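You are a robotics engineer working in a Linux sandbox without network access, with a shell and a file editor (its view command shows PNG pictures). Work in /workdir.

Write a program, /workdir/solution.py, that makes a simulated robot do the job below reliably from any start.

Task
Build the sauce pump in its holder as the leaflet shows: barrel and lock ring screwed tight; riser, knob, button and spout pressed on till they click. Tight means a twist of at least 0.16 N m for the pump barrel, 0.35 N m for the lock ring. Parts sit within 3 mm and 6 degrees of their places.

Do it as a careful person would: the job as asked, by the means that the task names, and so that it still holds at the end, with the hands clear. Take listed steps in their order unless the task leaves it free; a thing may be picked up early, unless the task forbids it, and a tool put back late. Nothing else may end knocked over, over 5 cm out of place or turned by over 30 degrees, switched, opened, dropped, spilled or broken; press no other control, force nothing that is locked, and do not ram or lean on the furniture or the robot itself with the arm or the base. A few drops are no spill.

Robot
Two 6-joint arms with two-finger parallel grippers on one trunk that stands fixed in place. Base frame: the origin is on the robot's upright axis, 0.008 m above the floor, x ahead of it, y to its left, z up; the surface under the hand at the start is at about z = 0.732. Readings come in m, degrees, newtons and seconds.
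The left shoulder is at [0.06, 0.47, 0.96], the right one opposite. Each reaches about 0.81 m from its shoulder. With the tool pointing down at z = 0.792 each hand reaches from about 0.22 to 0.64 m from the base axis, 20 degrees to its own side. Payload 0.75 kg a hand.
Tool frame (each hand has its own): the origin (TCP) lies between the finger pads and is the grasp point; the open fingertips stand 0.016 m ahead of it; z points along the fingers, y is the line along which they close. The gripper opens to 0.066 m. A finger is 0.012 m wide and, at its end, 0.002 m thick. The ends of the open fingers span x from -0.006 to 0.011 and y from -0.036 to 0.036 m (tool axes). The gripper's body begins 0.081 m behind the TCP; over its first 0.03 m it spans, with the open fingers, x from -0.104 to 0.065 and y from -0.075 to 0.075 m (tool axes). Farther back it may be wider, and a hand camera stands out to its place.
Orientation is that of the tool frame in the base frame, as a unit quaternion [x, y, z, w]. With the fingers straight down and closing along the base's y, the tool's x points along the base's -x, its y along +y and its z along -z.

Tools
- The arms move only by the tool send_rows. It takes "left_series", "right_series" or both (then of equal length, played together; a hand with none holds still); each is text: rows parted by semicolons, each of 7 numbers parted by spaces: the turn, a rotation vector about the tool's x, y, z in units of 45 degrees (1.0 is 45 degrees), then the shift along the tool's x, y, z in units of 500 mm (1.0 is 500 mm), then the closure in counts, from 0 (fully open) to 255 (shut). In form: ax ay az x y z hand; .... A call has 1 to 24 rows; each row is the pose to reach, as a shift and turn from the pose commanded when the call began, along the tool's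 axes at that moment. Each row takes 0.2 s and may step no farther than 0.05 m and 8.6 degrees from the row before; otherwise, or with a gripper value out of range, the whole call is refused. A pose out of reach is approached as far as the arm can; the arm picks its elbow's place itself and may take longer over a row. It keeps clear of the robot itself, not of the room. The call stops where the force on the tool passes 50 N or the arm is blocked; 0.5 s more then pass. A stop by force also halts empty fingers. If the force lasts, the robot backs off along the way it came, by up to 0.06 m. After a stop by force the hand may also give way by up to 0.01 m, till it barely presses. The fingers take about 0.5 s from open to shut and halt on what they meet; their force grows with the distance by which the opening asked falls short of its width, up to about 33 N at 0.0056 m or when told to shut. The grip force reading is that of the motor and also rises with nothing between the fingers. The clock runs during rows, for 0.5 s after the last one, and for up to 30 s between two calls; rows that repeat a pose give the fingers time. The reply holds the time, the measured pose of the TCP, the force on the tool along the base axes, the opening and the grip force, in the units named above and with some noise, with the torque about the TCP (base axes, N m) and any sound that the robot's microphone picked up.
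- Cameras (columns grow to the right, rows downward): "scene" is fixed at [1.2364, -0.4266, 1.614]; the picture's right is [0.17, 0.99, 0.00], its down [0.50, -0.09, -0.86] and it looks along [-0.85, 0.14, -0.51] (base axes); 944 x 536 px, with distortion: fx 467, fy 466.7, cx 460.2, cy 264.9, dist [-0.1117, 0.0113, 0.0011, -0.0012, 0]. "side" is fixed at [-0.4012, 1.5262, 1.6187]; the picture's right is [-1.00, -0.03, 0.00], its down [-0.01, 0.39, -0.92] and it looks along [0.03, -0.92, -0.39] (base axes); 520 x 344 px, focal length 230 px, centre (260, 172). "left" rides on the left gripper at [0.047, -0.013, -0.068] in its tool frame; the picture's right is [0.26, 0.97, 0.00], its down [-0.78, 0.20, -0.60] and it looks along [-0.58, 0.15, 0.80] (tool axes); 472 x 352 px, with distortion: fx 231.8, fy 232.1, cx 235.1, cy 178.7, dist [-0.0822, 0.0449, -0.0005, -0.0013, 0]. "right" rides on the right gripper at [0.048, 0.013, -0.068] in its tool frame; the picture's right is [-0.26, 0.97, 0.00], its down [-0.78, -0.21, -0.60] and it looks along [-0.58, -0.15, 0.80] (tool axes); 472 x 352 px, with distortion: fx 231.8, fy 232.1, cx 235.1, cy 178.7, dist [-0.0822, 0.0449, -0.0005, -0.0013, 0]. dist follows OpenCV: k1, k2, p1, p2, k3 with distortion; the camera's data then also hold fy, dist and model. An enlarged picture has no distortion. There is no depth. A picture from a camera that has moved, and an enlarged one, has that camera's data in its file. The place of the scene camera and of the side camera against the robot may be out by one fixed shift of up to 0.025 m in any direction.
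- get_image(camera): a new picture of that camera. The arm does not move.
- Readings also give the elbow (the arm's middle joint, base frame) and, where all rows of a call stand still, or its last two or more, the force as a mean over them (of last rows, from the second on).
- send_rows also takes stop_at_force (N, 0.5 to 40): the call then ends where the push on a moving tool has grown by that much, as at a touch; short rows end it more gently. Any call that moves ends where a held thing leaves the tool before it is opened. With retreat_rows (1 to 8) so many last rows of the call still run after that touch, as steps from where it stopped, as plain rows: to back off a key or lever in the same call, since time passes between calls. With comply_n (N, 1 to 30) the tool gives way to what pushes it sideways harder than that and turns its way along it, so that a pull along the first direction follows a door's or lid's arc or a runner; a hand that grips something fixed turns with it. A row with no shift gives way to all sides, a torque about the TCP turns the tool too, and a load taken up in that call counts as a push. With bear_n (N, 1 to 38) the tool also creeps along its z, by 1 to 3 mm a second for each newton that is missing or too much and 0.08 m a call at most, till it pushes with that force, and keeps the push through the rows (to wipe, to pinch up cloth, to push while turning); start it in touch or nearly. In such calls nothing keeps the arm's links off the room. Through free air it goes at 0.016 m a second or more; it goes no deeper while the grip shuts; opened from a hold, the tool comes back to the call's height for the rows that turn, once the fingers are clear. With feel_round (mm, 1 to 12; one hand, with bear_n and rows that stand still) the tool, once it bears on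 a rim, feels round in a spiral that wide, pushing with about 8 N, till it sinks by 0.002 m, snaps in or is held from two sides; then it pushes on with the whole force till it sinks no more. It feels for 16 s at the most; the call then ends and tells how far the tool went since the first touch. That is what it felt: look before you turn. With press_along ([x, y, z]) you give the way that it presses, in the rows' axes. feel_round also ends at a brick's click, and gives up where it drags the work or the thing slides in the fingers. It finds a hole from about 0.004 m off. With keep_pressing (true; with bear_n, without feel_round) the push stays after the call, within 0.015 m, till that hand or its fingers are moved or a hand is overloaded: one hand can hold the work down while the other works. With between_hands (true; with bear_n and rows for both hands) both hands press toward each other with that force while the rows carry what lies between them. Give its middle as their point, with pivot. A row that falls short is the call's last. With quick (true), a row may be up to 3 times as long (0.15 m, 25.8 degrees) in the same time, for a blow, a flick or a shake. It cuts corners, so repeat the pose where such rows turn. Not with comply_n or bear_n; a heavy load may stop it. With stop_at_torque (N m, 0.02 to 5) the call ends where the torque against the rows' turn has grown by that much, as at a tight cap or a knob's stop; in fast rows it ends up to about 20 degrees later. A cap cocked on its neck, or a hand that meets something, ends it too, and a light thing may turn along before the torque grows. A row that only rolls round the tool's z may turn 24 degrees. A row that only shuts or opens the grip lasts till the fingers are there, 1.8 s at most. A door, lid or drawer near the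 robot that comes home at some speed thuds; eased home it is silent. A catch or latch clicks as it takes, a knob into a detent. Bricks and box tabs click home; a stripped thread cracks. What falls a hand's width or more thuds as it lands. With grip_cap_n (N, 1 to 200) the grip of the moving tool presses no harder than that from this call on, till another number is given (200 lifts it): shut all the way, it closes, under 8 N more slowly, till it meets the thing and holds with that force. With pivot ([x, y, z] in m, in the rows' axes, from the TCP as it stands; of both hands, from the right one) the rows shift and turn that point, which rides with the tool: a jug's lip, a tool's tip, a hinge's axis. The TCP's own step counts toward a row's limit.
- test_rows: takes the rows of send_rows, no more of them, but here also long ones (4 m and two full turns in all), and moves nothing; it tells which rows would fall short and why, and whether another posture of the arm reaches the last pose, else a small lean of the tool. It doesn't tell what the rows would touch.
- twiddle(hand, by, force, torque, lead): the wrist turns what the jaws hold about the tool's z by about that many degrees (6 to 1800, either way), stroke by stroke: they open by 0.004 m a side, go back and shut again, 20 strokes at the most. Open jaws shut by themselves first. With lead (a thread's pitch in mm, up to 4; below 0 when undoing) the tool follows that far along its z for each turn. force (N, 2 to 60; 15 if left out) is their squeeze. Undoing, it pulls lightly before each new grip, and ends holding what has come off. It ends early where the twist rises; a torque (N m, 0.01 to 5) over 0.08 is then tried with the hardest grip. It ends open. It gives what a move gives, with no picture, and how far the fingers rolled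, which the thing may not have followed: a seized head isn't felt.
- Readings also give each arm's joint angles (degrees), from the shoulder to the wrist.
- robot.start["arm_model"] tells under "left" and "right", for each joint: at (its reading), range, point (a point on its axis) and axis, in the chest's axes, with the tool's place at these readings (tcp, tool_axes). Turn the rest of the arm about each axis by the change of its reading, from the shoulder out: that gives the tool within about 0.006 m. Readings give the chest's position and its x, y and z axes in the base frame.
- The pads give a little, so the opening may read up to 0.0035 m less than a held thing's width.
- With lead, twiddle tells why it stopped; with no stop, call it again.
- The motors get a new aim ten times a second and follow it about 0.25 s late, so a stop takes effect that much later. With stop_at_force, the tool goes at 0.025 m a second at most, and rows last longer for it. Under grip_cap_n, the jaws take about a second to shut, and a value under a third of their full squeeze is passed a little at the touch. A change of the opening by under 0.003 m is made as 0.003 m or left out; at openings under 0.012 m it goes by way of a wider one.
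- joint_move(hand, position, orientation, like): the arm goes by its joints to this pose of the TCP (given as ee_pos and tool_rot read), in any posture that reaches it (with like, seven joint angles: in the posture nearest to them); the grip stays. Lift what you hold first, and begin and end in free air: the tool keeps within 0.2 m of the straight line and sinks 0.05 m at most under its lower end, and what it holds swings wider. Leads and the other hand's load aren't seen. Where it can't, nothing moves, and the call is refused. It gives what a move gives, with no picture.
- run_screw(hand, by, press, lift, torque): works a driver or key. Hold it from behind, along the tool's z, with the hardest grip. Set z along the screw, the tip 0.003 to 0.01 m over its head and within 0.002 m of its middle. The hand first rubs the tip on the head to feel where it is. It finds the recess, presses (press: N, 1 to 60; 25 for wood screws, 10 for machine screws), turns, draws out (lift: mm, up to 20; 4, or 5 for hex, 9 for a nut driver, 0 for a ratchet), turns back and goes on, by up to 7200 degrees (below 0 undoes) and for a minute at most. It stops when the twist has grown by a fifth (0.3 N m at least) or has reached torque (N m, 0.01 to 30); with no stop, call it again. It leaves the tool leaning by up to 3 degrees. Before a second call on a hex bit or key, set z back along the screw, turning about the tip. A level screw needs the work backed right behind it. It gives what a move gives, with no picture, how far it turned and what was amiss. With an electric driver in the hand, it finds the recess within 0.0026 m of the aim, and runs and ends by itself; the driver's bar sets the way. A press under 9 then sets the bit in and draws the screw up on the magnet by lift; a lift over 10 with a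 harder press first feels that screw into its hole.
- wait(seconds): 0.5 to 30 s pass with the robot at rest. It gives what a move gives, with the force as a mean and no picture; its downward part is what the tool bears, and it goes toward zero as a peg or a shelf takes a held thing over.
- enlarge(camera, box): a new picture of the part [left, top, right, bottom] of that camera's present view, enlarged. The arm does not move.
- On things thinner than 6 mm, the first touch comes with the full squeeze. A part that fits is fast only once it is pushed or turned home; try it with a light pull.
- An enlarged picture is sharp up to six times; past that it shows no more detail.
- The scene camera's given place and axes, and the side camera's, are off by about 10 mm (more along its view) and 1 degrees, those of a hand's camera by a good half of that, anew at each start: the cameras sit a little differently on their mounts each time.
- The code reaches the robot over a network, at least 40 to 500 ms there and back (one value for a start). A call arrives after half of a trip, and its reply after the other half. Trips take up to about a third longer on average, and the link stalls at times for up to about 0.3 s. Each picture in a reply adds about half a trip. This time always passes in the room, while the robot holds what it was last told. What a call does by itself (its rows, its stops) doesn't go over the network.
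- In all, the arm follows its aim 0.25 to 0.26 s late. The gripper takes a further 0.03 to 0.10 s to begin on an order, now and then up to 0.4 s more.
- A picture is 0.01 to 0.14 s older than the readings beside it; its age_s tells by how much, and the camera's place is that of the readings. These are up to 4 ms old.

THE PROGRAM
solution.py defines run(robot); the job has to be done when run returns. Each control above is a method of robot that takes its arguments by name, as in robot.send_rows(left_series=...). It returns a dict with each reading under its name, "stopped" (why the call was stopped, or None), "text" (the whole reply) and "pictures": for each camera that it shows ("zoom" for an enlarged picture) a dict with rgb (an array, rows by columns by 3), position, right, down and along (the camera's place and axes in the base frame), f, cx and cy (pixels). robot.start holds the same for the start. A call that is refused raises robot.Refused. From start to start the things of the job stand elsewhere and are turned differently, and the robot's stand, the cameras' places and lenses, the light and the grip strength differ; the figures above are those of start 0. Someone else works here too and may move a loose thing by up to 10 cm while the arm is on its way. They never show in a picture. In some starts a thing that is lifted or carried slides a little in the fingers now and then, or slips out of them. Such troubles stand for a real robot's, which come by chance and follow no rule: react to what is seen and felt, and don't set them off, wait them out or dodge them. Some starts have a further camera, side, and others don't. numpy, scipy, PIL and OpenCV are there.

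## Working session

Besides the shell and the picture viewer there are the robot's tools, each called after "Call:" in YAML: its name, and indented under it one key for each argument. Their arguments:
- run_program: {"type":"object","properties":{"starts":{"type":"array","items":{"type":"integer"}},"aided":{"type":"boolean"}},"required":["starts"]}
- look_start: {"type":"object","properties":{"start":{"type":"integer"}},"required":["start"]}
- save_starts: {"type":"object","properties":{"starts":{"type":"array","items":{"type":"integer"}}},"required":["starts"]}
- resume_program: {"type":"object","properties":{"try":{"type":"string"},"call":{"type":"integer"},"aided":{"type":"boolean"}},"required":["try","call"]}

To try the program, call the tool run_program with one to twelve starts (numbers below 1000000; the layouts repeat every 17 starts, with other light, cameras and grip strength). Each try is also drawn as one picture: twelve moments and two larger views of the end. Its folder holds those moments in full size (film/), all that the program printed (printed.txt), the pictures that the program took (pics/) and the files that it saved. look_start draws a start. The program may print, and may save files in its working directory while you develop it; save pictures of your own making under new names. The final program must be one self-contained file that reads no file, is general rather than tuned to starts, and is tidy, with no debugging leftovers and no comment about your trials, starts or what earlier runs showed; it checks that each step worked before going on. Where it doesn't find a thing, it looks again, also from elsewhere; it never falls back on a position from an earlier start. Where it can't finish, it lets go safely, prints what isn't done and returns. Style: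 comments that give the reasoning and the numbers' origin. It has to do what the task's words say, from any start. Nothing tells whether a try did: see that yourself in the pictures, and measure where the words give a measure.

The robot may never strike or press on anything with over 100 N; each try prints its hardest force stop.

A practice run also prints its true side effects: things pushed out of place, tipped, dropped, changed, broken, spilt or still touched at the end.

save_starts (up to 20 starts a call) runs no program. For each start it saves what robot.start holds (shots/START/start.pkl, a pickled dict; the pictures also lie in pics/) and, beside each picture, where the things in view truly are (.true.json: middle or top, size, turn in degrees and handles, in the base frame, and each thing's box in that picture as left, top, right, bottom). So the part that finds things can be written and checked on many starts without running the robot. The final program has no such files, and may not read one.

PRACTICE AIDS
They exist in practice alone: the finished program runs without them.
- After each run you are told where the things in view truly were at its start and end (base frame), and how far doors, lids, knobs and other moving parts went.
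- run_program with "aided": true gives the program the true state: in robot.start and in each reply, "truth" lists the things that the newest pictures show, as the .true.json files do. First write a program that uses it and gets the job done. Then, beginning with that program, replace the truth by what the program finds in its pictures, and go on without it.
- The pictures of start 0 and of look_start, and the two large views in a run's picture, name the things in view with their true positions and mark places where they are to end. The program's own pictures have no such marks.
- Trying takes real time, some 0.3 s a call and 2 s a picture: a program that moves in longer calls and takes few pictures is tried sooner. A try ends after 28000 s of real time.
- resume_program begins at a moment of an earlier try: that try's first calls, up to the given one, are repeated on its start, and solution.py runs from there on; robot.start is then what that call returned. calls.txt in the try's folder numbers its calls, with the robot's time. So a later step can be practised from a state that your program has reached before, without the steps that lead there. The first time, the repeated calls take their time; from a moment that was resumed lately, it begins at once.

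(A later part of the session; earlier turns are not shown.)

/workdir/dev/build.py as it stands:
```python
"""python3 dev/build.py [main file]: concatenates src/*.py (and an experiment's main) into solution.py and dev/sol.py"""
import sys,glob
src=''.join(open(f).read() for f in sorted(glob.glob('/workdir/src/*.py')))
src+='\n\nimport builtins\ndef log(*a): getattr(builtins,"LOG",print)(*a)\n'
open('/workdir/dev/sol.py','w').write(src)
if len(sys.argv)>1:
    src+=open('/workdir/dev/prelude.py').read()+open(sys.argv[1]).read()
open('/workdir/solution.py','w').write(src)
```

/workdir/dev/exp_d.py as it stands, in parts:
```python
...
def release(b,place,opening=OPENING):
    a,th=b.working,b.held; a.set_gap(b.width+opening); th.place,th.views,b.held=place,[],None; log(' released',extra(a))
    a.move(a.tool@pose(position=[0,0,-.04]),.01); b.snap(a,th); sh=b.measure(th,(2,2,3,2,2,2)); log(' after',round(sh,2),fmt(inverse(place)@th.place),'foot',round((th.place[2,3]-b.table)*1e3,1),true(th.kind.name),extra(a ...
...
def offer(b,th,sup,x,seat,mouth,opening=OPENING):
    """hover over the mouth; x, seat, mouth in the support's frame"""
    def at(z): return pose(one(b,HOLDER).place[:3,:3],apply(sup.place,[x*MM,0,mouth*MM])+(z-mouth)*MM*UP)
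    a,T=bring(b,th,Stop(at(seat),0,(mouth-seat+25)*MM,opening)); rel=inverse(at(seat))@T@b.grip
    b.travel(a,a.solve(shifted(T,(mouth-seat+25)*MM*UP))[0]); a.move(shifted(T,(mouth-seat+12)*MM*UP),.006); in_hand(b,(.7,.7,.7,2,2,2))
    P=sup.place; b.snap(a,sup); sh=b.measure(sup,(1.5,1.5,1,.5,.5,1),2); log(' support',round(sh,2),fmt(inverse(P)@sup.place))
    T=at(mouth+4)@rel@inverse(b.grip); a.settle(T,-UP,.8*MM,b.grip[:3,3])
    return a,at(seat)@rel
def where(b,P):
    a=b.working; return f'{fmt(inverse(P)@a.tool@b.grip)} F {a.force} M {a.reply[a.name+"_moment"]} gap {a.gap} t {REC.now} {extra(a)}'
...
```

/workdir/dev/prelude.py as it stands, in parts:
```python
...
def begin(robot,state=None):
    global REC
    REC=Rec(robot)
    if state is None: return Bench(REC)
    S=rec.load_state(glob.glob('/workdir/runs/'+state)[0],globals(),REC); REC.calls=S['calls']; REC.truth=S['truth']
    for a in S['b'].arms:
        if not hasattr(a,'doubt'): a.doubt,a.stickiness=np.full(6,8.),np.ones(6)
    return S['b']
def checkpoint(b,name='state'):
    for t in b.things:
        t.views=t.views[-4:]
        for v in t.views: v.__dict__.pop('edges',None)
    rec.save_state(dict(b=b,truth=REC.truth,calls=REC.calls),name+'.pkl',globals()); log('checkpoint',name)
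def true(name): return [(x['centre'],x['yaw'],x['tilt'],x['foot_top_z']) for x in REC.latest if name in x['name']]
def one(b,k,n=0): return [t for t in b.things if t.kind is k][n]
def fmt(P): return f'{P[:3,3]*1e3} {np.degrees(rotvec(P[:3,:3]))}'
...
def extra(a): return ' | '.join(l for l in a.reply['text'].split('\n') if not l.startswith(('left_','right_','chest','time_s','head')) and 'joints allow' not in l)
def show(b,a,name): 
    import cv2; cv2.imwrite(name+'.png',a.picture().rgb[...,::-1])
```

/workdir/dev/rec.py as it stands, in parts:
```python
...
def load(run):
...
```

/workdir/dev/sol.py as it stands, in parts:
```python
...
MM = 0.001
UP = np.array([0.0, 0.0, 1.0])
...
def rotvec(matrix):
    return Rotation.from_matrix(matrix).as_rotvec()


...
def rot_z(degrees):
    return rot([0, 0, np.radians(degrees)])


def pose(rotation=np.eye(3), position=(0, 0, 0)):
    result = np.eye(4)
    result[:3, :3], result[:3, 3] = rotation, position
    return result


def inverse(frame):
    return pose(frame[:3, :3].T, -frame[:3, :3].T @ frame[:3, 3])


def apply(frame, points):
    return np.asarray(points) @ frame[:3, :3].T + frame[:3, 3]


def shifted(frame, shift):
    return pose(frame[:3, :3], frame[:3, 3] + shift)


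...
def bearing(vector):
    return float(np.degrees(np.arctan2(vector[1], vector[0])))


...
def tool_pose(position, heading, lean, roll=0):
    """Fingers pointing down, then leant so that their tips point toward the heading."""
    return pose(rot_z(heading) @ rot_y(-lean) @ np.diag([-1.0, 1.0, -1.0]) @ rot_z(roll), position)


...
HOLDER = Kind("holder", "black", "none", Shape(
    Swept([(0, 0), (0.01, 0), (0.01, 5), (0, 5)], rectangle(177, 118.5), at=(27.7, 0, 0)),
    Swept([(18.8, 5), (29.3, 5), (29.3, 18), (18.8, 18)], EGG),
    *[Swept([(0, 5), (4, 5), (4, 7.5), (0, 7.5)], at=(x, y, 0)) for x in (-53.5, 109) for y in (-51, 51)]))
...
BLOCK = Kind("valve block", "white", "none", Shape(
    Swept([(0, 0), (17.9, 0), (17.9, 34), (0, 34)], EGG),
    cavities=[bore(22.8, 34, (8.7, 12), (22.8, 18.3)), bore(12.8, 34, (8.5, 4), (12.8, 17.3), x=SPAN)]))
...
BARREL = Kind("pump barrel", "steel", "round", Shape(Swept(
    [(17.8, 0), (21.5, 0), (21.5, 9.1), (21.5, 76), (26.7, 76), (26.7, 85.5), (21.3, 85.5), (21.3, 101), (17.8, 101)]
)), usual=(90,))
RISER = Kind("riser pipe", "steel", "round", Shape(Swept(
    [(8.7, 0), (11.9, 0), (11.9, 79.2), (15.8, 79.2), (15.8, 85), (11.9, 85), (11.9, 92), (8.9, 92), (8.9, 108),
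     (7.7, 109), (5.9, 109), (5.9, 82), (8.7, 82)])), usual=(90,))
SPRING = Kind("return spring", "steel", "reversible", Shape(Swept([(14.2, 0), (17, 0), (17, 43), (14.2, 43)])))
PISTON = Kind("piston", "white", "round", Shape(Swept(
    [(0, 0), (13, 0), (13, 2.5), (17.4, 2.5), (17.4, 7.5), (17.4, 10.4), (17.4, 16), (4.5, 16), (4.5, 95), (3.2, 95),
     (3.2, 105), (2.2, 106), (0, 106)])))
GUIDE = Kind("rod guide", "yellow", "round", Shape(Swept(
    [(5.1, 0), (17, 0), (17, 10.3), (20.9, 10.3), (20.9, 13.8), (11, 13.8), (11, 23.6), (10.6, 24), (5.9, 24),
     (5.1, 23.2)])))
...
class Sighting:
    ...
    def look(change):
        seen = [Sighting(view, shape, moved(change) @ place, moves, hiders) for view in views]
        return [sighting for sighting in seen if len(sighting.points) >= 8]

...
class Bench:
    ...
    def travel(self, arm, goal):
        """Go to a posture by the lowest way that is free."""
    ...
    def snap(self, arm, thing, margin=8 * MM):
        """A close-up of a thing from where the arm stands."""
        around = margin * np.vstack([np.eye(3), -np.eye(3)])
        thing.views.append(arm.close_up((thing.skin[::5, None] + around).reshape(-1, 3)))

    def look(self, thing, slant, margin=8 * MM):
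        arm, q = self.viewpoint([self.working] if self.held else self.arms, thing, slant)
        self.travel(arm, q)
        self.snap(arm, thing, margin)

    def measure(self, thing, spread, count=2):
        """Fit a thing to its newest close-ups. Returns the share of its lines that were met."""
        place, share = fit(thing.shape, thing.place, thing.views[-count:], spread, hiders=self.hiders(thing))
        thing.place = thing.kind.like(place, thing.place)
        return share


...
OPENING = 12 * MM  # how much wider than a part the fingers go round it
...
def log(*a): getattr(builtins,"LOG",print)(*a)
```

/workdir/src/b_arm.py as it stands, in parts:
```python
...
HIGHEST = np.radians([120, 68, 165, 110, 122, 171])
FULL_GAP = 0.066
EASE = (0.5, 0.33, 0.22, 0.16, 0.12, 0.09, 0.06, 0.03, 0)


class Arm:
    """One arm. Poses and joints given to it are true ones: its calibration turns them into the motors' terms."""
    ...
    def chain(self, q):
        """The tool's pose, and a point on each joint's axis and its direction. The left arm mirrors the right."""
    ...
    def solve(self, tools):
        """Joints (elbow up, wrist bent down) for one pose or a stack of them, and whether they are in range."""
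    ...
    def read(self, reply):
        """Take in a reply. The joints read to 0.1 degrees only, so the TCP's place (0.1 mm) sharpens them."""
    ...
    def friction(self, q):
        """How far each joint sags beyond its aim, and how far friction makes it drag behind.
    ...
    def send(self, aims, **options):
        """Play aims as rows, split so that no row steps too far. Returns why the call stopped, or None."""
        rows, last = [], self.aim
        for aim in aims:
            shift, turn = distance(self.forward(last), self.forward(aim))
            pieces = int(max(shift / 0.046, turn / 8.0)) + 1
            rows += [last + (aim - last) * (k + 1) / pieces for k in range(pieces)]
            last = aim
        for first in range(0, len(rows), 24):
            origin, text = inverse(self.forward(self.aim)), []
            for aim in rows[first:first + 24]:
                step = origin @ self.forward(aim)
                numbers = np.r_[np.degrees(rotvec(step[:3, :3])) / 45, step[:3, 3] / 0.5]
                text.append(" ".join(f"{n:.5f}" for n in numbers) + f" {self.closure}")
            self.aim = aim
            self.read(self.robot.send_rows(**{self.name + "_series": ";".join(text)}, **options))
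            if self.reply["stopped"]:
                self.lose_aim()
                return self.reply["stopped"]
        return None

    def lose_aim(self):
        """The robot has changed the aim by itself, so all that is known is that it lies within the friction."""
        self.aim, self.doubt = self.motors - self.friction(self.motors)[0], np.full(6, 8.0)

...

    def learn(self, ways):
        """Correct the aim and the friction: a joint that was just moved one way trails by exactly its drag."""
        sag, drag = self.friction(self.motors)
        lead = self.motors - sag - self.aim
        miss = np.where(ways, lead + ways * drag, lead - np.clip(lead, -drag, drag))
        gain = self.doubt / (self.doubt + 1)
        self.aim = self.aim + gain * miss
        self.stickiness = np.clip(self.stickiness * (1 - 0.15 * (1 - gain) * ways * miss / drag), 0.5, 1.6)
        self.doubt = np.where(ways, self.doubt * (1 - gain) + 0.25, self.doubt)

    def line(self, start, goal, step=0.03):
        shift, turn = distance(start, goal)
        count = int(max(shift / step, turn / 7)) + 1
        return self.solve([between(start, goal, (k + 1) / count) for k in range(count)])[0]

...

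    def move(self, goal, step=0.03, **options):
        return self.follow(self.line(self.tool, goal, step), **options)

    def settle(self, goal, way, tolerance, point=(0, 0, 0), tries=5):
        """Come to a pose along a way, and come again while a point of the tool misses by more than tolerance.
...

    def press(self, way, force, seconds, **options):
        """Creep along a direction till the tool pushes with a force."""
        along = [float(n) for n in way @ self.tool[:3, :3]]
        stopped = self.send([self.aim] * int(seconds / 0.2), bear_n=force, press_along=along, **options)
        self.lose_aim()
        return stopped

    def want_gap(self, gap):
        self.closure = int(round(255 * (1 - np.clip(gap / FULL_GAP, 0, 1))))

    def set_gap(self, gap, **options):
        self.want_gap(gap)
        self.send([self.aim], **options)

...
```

View /workdir/tmp/k1.png

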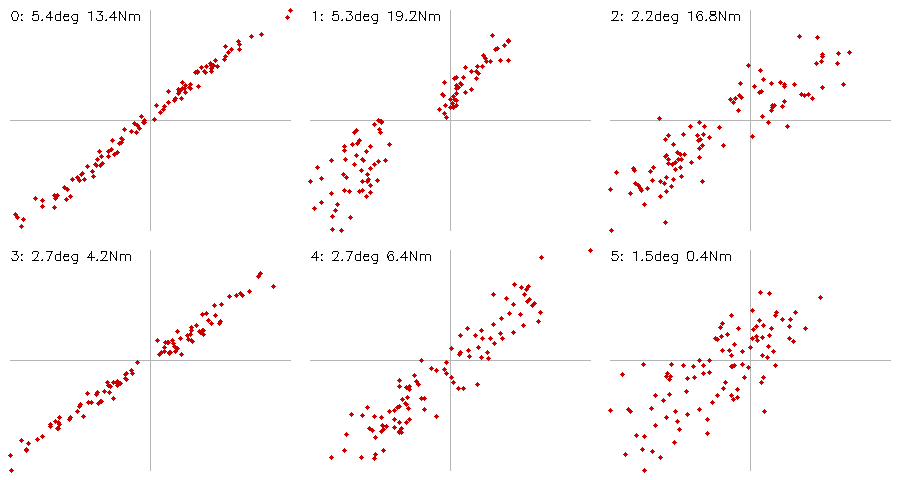

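```bash
cd /workdir
python3 - <<'E'
p='/workdir/src/b_arm.py'; s=open(p).read()
a=s.index('    def lose_aim(self'); b=s.index('    def learn(self')
s=s[:a]+'''    def lead(self, path):
        """Aims that take the joints through postures against their friction, and how far each last turns one way."""
        aims, last, run = [], self.motors, np.zeros(6)
        for q in np.asarray(path) - self.offset:
            sag, drag = self.friction(q)
            step = np.where(np.abs(q - last) > np.radians(0.03), q - last, 0)
            last, run = last + step, np.where(step * run < 0, 0, run) + step
            aims.append(q - sag + drag * np.clip(run / np.radians(0.15), -1, 1))
        return aims, run

    def follow(self, path, ease=False):
        """Go through postures in free air. Returns why the call stopped, or None."""
        aims, run = self.lead(path)
        step = path[-1] - (path[-2] if len(path) > 1 else self.q)
        # Ending in tiny steps halves the scatter. After a fast end the wrist needs a little longer to arrive.
        tail = EASE if ease else [0] * int(min(1 + np.degrees(np.abs(step).max()) / 2, 3))
        stopped = self.send(aims[:-1] + [aims[-1] - share * step for share in tail])
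        if not stopped:
            self.learn(np.sign(run) * (np.abs(run) > np.radians(0.6)))
        return stopped

    def bear(self, tools, point, force, twist=0.0, **options):
        """Go through poses in touch with the work, pushing a point of the tool down and twisting it clockwise.

        Each joint is wound up by its own share of the load. Aiming lower instead would also push the work sideways.
        """
        path = self.solve(tools)[0]
        aims = self.lead(path)[0]
        for aim, q in zip(aims, path):
            tool, joints, axes = self.chain(q)
            torques = -force * np.cross(axes, apply(tool, point) - joints)[:, 2] - twist * axes[:, 2]
            if force:
                sag, drag = self.friction(q)
                aim[1] = q[1] - self.offset[1] - sag[1] + drag[1]
            aim += torques / STIFFNESS
        return self.send(aims, **options)

'''+s[b:]
s=s.replace("                self.lose_aim()\n","                self.aim = self.motors.copy()\n")
a=s.index('    def press(self'); b=s.index('    def want_gap')
s=s[:a]+s[b:]
s=s.replace('''    def move(self, goal, step=0.03, **options):
        return self.follow(self.line(self.tool, goal, step), **options)''','''    def move(self, goal, step=0.03):
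        return self.follow(self.line(self.tool, goal, step))''')
s=s.replace('FULL_GAP = 0.066\n','FULL_GAP = 0.066\nSTIFFNESS = np.array([150, 290, 370, 80, 135, 18])  # N m a radian, measured against the fixed holder\n')
open(p,'w').write(s)
E
cat dev/hx.py > dev/exp_d.py; cat >> dev/exp_d.py <<'E'
def run(robot):
    b=begin(robot,'022_start17/barrel2.pkl'); H=one(b,HOLDER); th=one(b,BARREL); a=b.working
    X=apply(th.place,[0,0,.086]); h=bearing(X-a.shoulder); O=np.zeros(3)
    def at(roll,z): return tool_pose(X+z*UP,h,0,roll)
    def say(t): log(t,np.degrees(a.q[5]).round(1),(a.tool[:3,3]-X)*1e3,a.force,a.reply['left_moment'],true('barrel')[0],true('block')[0][1:],extra(a))
    a.want_gap(.066); b.travel(a,a.solve(at(-144,.06))[0]); s=None
    for stroke in range(4):
        a.settle(at(-144,-stroke*.0016),-UP,1.2*MM); a.set_gap(0); say('grip')
        for c in range(3):
            z=a.tool[2,3]-X[2]; s=a.bear([at(-144+96*c+4*(k+1),z) for k in range(24)],O,8,stop_at_torque=.15); say('turn')
            if s: break
        if s: break
        a.bear([a.tool],O,0); a.set_gap(.066); a.move(shifted(a.tool,.02*UP)); a.follow(a.solve([at(r,.02) for r in range(144,-145,-8)])[0])
    checkpoint(b,'seated')
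    for t in(0,.15,.3,.45,.6,.8,1,1.2,1.5,1.8,2.1):
        r=np.degrees(rotvec(at(0,0)[:3,:3].T@a.tool[:3,:3])[2]); s=a.bear([at(r+.5,a.tool[2,3]-X[2])]*3,O,15+5*t,t); say(t)
E
python3 dev/build.py dev/exp_d.py
```

```text
(no output)
```

Call:
resume_program:
  try: "022_start17"
  call: 197
  aided: true

```text
start 17: the program ran to its end; ended at 554 s after 42 calls; force stops 0; side effects: sp barrel is still touched; picture: runs/027_start17/film.png
truly, at the start (base frame, m): valve block middle [0.311, 0.306, 0.749], turned 107.0 degrees; valve ball middle [0.617, -0.13, 0.74], turned 30.0 degrees; valve ball middle [0.635, -0.217, 0.74], turned -135.0 degrees; return spring middle [0.582, 0.163, 0.754], turned 159.0 degrees; piston middle [0.398, -0.056, 0.785], turned -65.0 degrees; rod guide middle [0.35, 0.151, 0.744], turned 177.0 degrees; pump lid middle [0.369, -0.186, 0.739], turned -90.0 degrees; portion ring middle [0.447, -0.294, 0.736], turned -92.0 degrees; pump barrel middle [0.31, 0.05, 0.757], turned -131.0 degrees; riser pipe middle [0.59, -0.04, 0.747], turned 12.0 degrees; lock ring middle [0.484, 0.354, 0.743], turned -135.0 degrees; pump knob middle [0.324, -0.052, 0.743], turned -128.0 degrees; colour button middle [0.645, -0.374, 0.739], turned 115.0 degrees; spout middle [0.619, -0.291, 0.746], turned -27.0 degrees; drying board middle [0.553, -0.225, 0.743], turned -86.0 degrees
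truly, at the end (base frame, m): valve block middle [0.472, 0.029, 0.754], turned -89.0 degrees; valve ball middle [0.472, -0.01, 0.757], turned 76.0 degrees; return spring middle [0.582, 0.163, 0.754], turned 159.0 degrees; piston middle [0.398, -0.056, 0.785], turned -65.0 degrees; rod guide middle [0.35, 0.151, 0.744], turned 177.0 degrees; pump lid middle [0.369, -0.186, 0.739], turned -90.0 degrees; portion ring middle [0.447, -0.294, 0.736], turned -92.0 degrees; pump barrel middle [0.472, 0.057, 0.809], turned 59.0 degrees; riser pipe middle [0.59, -0.04, 0.747], turned 12.0 degrees; lock ring middle [0.484, 0.354, 0.743], turned -135.0 degrees; pump knob middle [0.324, -0.052, 0.743], turned -128.0 degrees; spout middle [0.619, -0.291, 0.746], turned -27.0 degrees; drying board middle [0.553, -0.225, 0.743], turned -86.0 degrees; pump leaflet middle [0.798, 0.024, 0.864], turned -87.0 degrees; ham rose middle [0.41, -0.617, 0.744], turned -105.0 degrees; ham rose middle [0.474, -0.613, 0.744], turned 110.0 degrees
```

```bash
cd /workdir; grep -v settle $(ls -d runs/* | tail -1)/log.txt
```

```text
[202] grip 143.9 [ 0.53  0.1  -0.71] [-6.2  7.1  0.6] [-0.15, -0.19, 0.02] ([0.47, 0.056, 0.813], 62.0, 0, [0.763, 0.864]) (-86.0, 0, [0.737, 0.771]) 
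[203] turn 48.2 [ 0.31  0.08 -1.5 ] [-1.9  2.4  8.6] [0.1, -0.04, 0.04] ([0.47, 0.056, 0.813], -34.0, 0, [0.762, 0.863]) (-87.0, 0, [0.737, 0.771]) 
[204] turn -47.6 [ 0.42  0.19 -1.95] [-3.1  2.8  9.5] [0.02, 0.17, 0.04] ([0.47, 0.056, 0.812], -130.0, 0, [0.762, 0.863]) (-87.0, 0, [0.737, 0.771]) 
[205] turn -143.9 [ 0.52  0.14 -2.71] [ 7.6 -7.3 14. ] [0.58, 0.1, 0.05] ([0.47, 0.056, 0.812], 134.0, 0, [0.761, 0.862]) (-87.0, 0, [0.737, 0.771]) 
[213] grip 143.8 [ 0.21 -0.18 -1.22] [-4.8  6.3  0.5] [-0.07, -0.16, 0.0] ([0.47, 0.057, 0.812], 134.0, 0, [0.761, 0.862]) (-87.0, 0, [0.737, 0.771]) 
[214] turn 48.2 [ 0.58  0.21 -2.02] [ 1.3 -2.1 14.2] [-0.14, 0.04, 0.02] ([0.471, 0.056, 0.811], 39.0, 0, [0.761, 0.862]) (-88.0, 0, [0.737, 0.771]) 
[215] turn -47.8 [ 1.42  0.95 -2.71] [ 7.1 -6.4 14.8] [0.26, 0.07, 0.02] ([0.471, 0.056, 0.811], -57.0, 0, [0.76, 0.861]) (-88.0, 0, [0.737, 0.771]) 
[216] turn -143.6 [ 1.3   0.37 -3.11] [ 5.9 -4.6 11.9] [0.21, 0.19, 0.05] ([0.471, 0.056, 0.81], -153.0, 0, [0.76, 0.861]) (-88.0, 0, [0.737, 0.771]) 
[226] grip 144.0 [ 0.21  0.53 -3.1 ] [-5.8  6.8  2.7] [-0.21, -0.05, 0.01] ([0.47, 0.056, 0.81], -153.0, 0, [0.76, 0.861]) (-88.0, 0, [0.737, 0.771]) 
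[227] turn 48.0 [ 0.78  0.73 -3.93] [ 6.9 -7.3 13.7] [0.52, 0.18, 0.05] ([0.47, 0.057, 0.81], 111.0, 0, [0.759, 0.86]) (-88.0, 0, [0.737, 0.771]) 
[228] turn -2.0 [ 0.58  1.41 -3.5 ] [-9.7 10.2 -4.7] [-0.12, -0.16, -0.03] ([0.471, 0.058, 0.81], 61.0, 0, [0.759, 0.861]) (-88.0, 0, [0.737, 0.772]) stopped in row 14 (left hand): the torque grew by the amount asked; the commanded pose is now the measured one
[228] checkpoint seated
[229] 0 -2.1 [ 0.79  1.21 -4.41] [ 5.8 -4.1 14.7] [0.37, 0.08, 0.06] ([0.471, 0.058, 0.809], 61.0, 0, [0.759, 0.86]) (-88.0, 0, [0.737, 0.771]) 
[230] 0.15 -2.2 [ 1.02  0.99 -4.53] [ 0.8  0.3 15.6] [0.32, 0.13, 0.14] ([0.471, 0.057, 0.809], 60.0, 0, [0.759, 0.86]) (-88.0, 0, [0.737, 0.771]) 
[231] 0.3 -2.3 [ 1.1   0.92 -4.52] [-1.1  3.4 14.5] [0.12, 0.12, 0.22] ([0.471, 0.057, 0.809], 60.0, 0, [0.759, 0.86]) (-88.0, 0, [0.737, 0.771]) 
[232] 0.45 -3.0 [ 1.76  0.77 -4.39] [-7.  10.3  9. ] [-0.08, -0.13, 0.25] ([0.472, 0.057, 0.809], 60.0, 0, [0.759, 0.86]) (-89.0, 0, [0.737, 0.771]) 
[233] 0.6 -3.4 [ 2.24  0.65 -4.51] [ 5.8 -1.7 17.2] [0.12, 0.42, 0.49] ([0.472, 0.057, 0.809], 59.0, 0, [0.759, 0.86]) (-89.0, 0, [0.737, 0.771]) 
[234] 0.8 -3.4 [ 2.11  0.78 -4.43] [-1.2  4.  11.3] [-0.01, 0.01, 0.73] ([0.472, 0.057, 0.809], 59.0, 0, [0.759, 0.86]) (-89.0, 0, [0.737, 0.771]) 
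[235] 1 -3.5 [ 2.1   0.7  -4.42] [ 4.1  1.3 13. ] [-0.04, 0.05, 0.84] ([0.472, 0.057, 0.809], 59.0, 0, [0.759, 0.86]) (-89.0, 0, [0.737, 0.771]) 
[236] 1.2 -3.5 [ 2.08  0.81 -4.51] [ 7.5 -6.5 18.1] [0.17, 0.21, 1.08] ([0.472, 0.057, 0.809], 59.0, 0, [0.759, 0.86]) (-89.0, 0, [0.737, 0.771]) 
[237] 1.5 -3.8 [ 2.11  0.84 -4.54] [-6.   8.1 12.2] [-0.14, -0.11, 1.24] ([0.472, 0.057, 0.809], 59.0, 0, [0.759, 0.86]) (-89.0, 0, [0.737, 0.771]) 
[238] 1.8 -4.9 [ 1.97  0.87 -4.71] [-4.8  8.7 13. ] [-0.07, -0.17, 1.27] ([0.472, 0.057, 0.809], 59.0, 0, [0.759, 0.86]) (-89.0, 0, [0.737, 0.771]) 
[239] 2.1 -7.5 [ 1.73  1.2  -5.36] [ 9.1 -3.8 20.6] [0.21, 0.01, 1.11] ([0.472, 0.057, 0.809], 59.0, 0, [0.759, 0.86]) (-89.0, 0, [0.737, 0.771]) 
```

```bash
cd /workdir
cat >> dev/hx.py <<'E'
def sink(b,P,lowest=0,force=0,step=4):
    a=b.working
    def h(): return ((a.tool@b.grip)[2,3]-P[2,3])/MM
    o=''
    for k in range(40):
        z=h(); t=max(z-step,lowest-2); s=a.bear([shifted(P,(z+(t-z)*u)*MM*UP)@inverse(b.grip) for u in(.4,.7,.85,.94,.98,1)],b.grip[:3,3],force)
        d=(inverse(P)@a.tool@b.grip)[:3,3]*1e3; o+=f' ({d[0]:.1f} {d[1]:.1f} {d[2]:.1f} F{a.force[2]:.0f}){extra(a)}'
        if s or z-h()<.8 and (a.force[2]>4 or t==lowest-2): break
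    log(' sink',o,true(b.held.kind.name)); return h()
def click(b,P):
    a=b.working
    for F in(8,14,20,26,32,38):
        z=(a.tool@b.grip)[2,3]-P[2,3]; a.bear([shifted(P,(z-MM)*UP)@inverse(b.grip)]*3,b.grip[:3,3],F); log(' press',F,where(b,P),true(b.held.kind.name))
        if 'click' in a.reply['text']: break
def let_go(b,opening=OPENING):
    a=b.working; a.bear([a.tool]*2,np.zeros(3),0); release(b,a.tool@b.grip,opening)
E
cat dev/hx.py > dev/exp_d.py; cat >> dev/exp_d.py <<'E'
def run(robot):
    b=begin(robot,'027_start17/seated.pkl'); H=one(b,HOLDER); B=one(b,BLOCK); th=C=one(b,BARREL); a=b.working; O=np.zeros(3)
    for t in(.3,.5,.6): a.bear([a.tool@pose(rot_z(.5))]*3,O,15,t)
    a.bear([a.tool]*2,O,0); a.set_gap(.066); a.move(shifted(a.tool,.06*UP)); C.place=shifted(C.place,-.004*UP); C.views=[]; b.snap(a,C); b.look(C,50); log(b.measure(C,(2,2,2,1,1,1)),fmt(inverse(H.place)@C.place))
    b.snap(b.working,B); log(b.measure(B,(1,1,1,.5,.5,2),1),fmt(inverse(H.place)@B.place))
    a,P=offer(b,one(b,RISER),B,66,18,34); sink(b,P); click(b,P); let_go(b); checkpoint(b,'riser')
    a,P=offer(b,one(b,SPRING),C,0,74,101,.006); sink(b,P,2); let_go(b,.006); show(b,a,'spring'); checkpoint(b,'spring'); b.things.remove(one(b,SPRING))
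    a,P=offer(b,one(b,PISTON),C,0,40,101); sink(b,P); let_go(b); checkpoint(b,'piston')
    a,P=offer(b,one(b,GUIDE),one(b,PISTON),0,40,106); checkpoint(b,'guide0'); sink(b,P); let_go(b); checkpoint(b,'guide')
E
python3 dev/build.py dev/exp_d.py
```

```text
(no output)
```

Call:
resume_program:
  try: "027_start17"
  call: 228
  aided: true

```text
start 17: the program ran to its end; ended at 772 s after 127 calls; force stops 0; side effects: none; picture: runs/028_start17/film.png
truly, at the start (base frame, m): valve block middle [0.311, 0.306, 0.749], turned 107.0 degrees; valve ball middle [0.617, -0.13, 0.74], turned 30.0 degrees; valve ball middle [0.635, -0.217, 0.74], turned -135.0 degrees; return spring middle [0.582, 0.163, 0.754], turned 159.0 degrees; piston middle [0.398, -0.056, 0.785], turned -65.0 degrees; rod guide middle [0.35, 0.151, 0.744], turned 177.0 degrees; pump lid middle [0.369, -0.186, 0.739], turned -90.0 degrees; portion ring middle [0.447, -0.294, 0.736], turned -92.0 degrees; pump barrel middle [0.31, 0.05, 0.757], turned -131.0 degrees; riser pipe middle [0.59, -0.04, 0.747], turned 12.0 degrees; lock ring middle [0.484, 0.354, 0.743], turned -135.0 degrees; pump knob middle [0.324, -0.052, 0.743], turned -128.0 degrees; colour button middle [0.645, -0.374, 0.739], turned 115.0 degrees; spout middle [0.619, -0.291, 0.746], turned -27.0 degrees; drying board middle [0.553, -0.225, 0.743], turned -86.0 degrees
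truly, at the end (base frame, m): valve block middle [0.472, 0.03, 0.754], turned -87.0 degrees; return spring middle [0.47, 0.058, 0.781], turned 157.0 degrees; piston middle [0.47, 0.058, 0.857], turned -117.0 degrees; rod guide middle [0.471, 0.057, 0.902], turned -92.0 degrees; pump lid middle [0.369, -0.186, 0.739], turned -90.0 degrees; portion ring middle [0.251, -0.091, 0.736], turned 17.0 degrees; portion ring middle [0.447, -0.294, 0.736], turned -92.0 degrees; pump barrel middle [0.471, 0.058, 0.809], turned 62.0 degrees; riser pipe middle [0.46, -0.011, 0.816], turned 167.0 degrees; lock ring middle [0.484, 0.354, 0.743], turned -135.0 degrees; pump knob middle [0.324, -0.052, 0.743], turned -128.0 degrees; spout middle [0.619, -0.291, 0.746], turned -27.0 degrees; pump leaflet middle [0.798, 0.024, 0.864], turned -87.0 degrees; drying board middle [0.553, -0.225, 0.743], turned -86.0 degrees; ham rose middle [0.41, -0.617, 0.744], turned -105.0 degrees; ham rose middle [0.474, -0.613, 0.744], turned 110.0 degrees
```

```bash
cd /workdir; grep -v settle $(ls -d runs/* | tail -1)/log.txt
```

```text
[237] 0.49440169953357893 [ 1.03 -0.4  25.93] [  0.15  -0.49 -30.  ]
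[238] 0.6824732116463801 [ 0.12 -0.41  4.41] [-0.36 -0.25  0.02]
[238] plan riser pipe 3.7
[238] hold right lean 27 [ 0.55 -0.05  0.76] pick [ 45.  61.  52. -20.  45.  44.]
[243]  hover 0.5 [-1.61 -0.45 -0.71] [ 0.14  0.12 -0.  ]
[246]  gap 0.0173 0.0178 32.7 [0.47 0.8  0.44] [ 0.32  0.15 -0.02]
[248]  in hand 0.44 [-0.17  0.75  1.19] [ 0.44 -0.81  0.78] 0.017
[248] plan riser pipe 3.1
[248] hold right lean 61 [ 0.47 -0.    0.86] goal [ 65.  57.  57. -67.  69. -75.]
[252]  in hand 0.51 [ 0.06  0.   -0.03] [-0.37 -1.03 -0.71] 0.017
[253]  support 0.67 [-1.04 -0.32  0.36] [ 0.17 -0.12 -0.21]
[260]  sink  (0.2 -0.9 15.7 F0) (1.4 0.1 15.6 F4) (1.4 0.5 15.7 F4) (1.5 0.9 15.7 F4) (1.4 0.8 15.7 F5) [([0.475, -0.007, 0.825], 169.0, 2, [0.77, 0.88])]
[261]  press 8 [ 1.66  0.54 15.8 ] [ 0.17 -0.47 -0.03] F [ 0.3  2.6 11.7] M [0.14, -0.15, 0.06] gap 0.017 t 601.8  [([0.475, -0.007, 0.825], 169.0, 2, [0.77, 0.88])]
[262]  press 14 [ 1.78  0.62 15.79] [ 0.26 -0.47 -0.09] F [-1.   0.7 14.4] M [0.1, -0.27, -0.01] gap 0.017 t 603.1  [([0.475, -0.007, 0.825], 169.0, 2, [0.77, 0.88])]
[263]  press 20 [ 1.93  0.36 15.78] [ 0.24 -0.46 -0.09] F [-0.3  4.  21.3] M [0.01, -0.23, -0.16] gap 0.017 t 604.3  [([0.475, -0.007, 0.825], 169.0, 2, [0.77, 0.88])]
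[264]  press 26 [ 1.9   0.39 15.72] [ 0.32 -0.44 -0.14] F [ 0.8  2.  25.3] M [0.07, -0.36, 0.08] gap 0.017 t 605.5  [([0.475, -0.008, 0.825], 169.0, 2, [0.77, 0.88])]
[265]  press 32 [ 1.91  0.05 15.7 ] [ 0.27 -0.37 -0.17] F [-0.7 -1.5 29.7] M [0.11, -0.42, 0.07] gap 0.017 t 606.7  [([0.475, -0.008, 0.825], 169.0, 2, [0.77, 0.88])]
[266]  press 38 [ 1.59 -0.33 15.29] [ 0.17 -0.27 -0.18] F [-3.  -3.7 35.2] M [0.09, -0.53, -0.01] gap 0.017 t 607.9  [([0.475, -0.008, 0.825], 169.0, 2, [0.77, 0.88])]
[268]  released 
[270]  after 0.12 [ 0.17 -3.68  1.74] [-0.83 -0.51  0.  ] foot 39.0 [([0.458, -0.009, 0.816], 167.0, 19, [0.758, 0.874])] 
[270] checkpoint riser
[270] plan return spring 1.6
[270] hold left lean 12 [0.58 0.17 0.77] pick [ 27.  58.  52.   9.  61. 136.]
[276]  hover 0.39 [ 0.74  0.15 -0.98] [ 0.8  -0.77 -0.  ]
[279]  gap 0.0316 0.034 32.9 [ 0.26 -1.74  0.45] [-0.17 -0.03  0.01]
[281]  in hand 0.55 [ 1.17  0.09 -0.18] [-0.32 -2.64 -0.06] 0.0316
[281] plan return spring 1.4
[281] hold left lean 13 [0.47 0.06 0.88] goal [ 41.  47.  52.  11.  74. 116.]
[284]  in hand 0.39 [ 0.45 -0.72  1.27] [-0.7  -2.12 -0.15] 0.0316
[285]  support 0.42 [-2.18 -0.99  0.17] [-0.22  0.47  0.  ]
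[291]  sink  (-0.4 -2.2 34.2 F12) [([0.472, 0.057, 0.881], 123.0, 5, [0.856, 0.906])]
[293]  released 
[295]  after 0.45 [-1.22 -2.98 -4.64] [-2.2  -1.21  0.  ] foot 128.8 [([0.47, 0.058, 0.781], 156.0, 0, [0.759, 0.804])] 
[296] checkpoint spring
[296] plan piston 0.6
[296] hold left lean 20 [ 0.4  -0.05  0.82] pick [ 59.  53.  54. -10.  56.  28.]
[299]  hover 0.59 [ 0.99 -0.28 -2.11] [0.26 0.21 0.  ]
[302]  gap 0.0078 0.009 33.2 [ 1.24 -0.65  1.18] [-0.34 -0.19 -0.08]
[304]  in hand 0.59 [-0.09  0.33  0.11] [ 0.65  0.36 -0.24] 0.0078
[304] plan piston 0.3
[304] hold left lean 20 [0.47 0.06 0.89] goal [ 40.  40.  64.  16.  62. -53.]
[307]  in hand 0.5 [ 0.1  -0.26  0.06] [-0.35 -0.04  0.13] 0.0078
[308]  support 0.33 [-0.66 -0.16  0.27] [0.13 0.21 0.  ]
[327]  sink  (-1.2 1.0 60.0 F-1) (0.6 0.2 56.6 F1) (0.2 0.1 53.2 F-2) (-0.6 -1.3 47.1 F-2) (-0.0 -0.7 42.9 F2) (-0.5 -0.4 36.8 F-2) (-0.3 0.1 33.3 F3) (0.2 -0.4 30.2 F2) (-0.1 -0.3 25.2 F2) (0.7 0.4 23.5 F2) (-0.1 0.1 20.3 F2) (-0.2 0.2 15.0 F2) (-0.4 -0.4 10.0 F0) (-0.1 -0.4 6.8 F3) (1.1 0.1 4.4 F9) (2.5 -0.1 4.4 F6) [([0.47, 0.058, 0.857], -117.0, 0, [0.804, 0.91])]
[329]  released 
[331]  after 0.49 [ 1.36 -0.38 -0.61] [-0.17  0.34  0.  ] foot 69.8 [([0.47, 0.058, 0.857], -117.0, 0, [0.804, 0.91])] 
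[331] checkpoint piston
[331] plan rod guide 2.3
[331] hold left lean 10 [0.36 0.15 0.75] pick [43. 38. 96. 11. 51. 53.]
[334]  hover 0.69 [-0.28 -0.09 -0.7 ] [ 0.01 -0.27 -0.  ]
[336]  gap 0.0398 0.0418 33.4 [-1.04 -1.58 -0.78] [ 0.19  0.13 -0.11]
[338]  in hand 0.63 [-0.26  0.2  -0.6 ] [0.03 0.34 0.01] 0.0398
[338] plan rod guide 1.2
[338] hold left lean 10 [0.47 0.06 0.86] goal [ 43.  46.  56.   5.  70. 150.]
[341]  in hand 0.67 [ 0.05 -0.01  0.05] [ 0.21 -0.29  0.03] 0.0398
[342]  support 0.52 [-3.18 -0.18  0.63] [-0.    0.63 -0.  ]
[344] checkpoint guide0
[351]  sink  (-1.2 0.8 65.4 F2) (0.8 1.0 62.6 F2) (0.2 0.5 58.8 F-0) (0.1 0.5 54.2 F2) (-0.4 0.8 49.2 F0) (1.4 1.6 46.0 F11) (1.0 1.2 46.0 F7) [([0.471, 0.057, 0.902], -92.0, 0, [0.89, 0.914])]
[353]  released 
[355]  after 0.68 [-0.86 -0.48 -0.23] [-0.39 -0.1  -0.  ] foot 156.3 [([0.471, 0.057, 0.902], -92.0, 1, [0.889, 0.914])] 
[355] checkpoint guide
```

```bash
cd /workdir && wc -l src/*.py dev/*.py && ls runs | tail -20
```

```text
    96 src/a_geometry.py
   224 src/b_arm.py
    64 src/c_view.py
    91 src/d_calibrate.py
   179 src/e_shapes.py
   114 src/f_parts.py
    20 src/g_gripper.py
   114 src/h_fit.py
   195 src/i_find.py
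   144 src/j_bench.py
   140 src/k_search.py
   169 src/l_plan.py
    50 dev/ba0.py
    35 dev/ba1.py
    64 dev/ba2.py
    49 dev/ba3.py
     8 dev/build.py
    24 dev/dims.py
    29 dev/exp_a.py
    13 dev/exp_b.py
    28 dev/exp_c.py
    56 dev/exp_d.py
    32 dev/exp_looks.py
    56 dev/exp_model.py
    13 dev/exp_stock.py
    14 dev/exp_survey.py
    47 dev/hx.py
    58 dev/kin.py
    23 dev/mv.py
    49 dev/mv9.py
    42 dev/off.py
    51 dev/plan_survey.py
    30 dev/prelude.py
    55 dev/rec.py
  1554 dev/sol.py
    22 dev/tune.py
     8 dev/util.py
  3960 total
014_start29
014_start31
015_start17
015_start18
015_start19
015_start20
015_start21
016_start17
017_start17
018_start17
019_start17
020_start17
021_start17
022_start17
023_start17
024_start17
025_start17
026_start17
027_start17
028_start17
```

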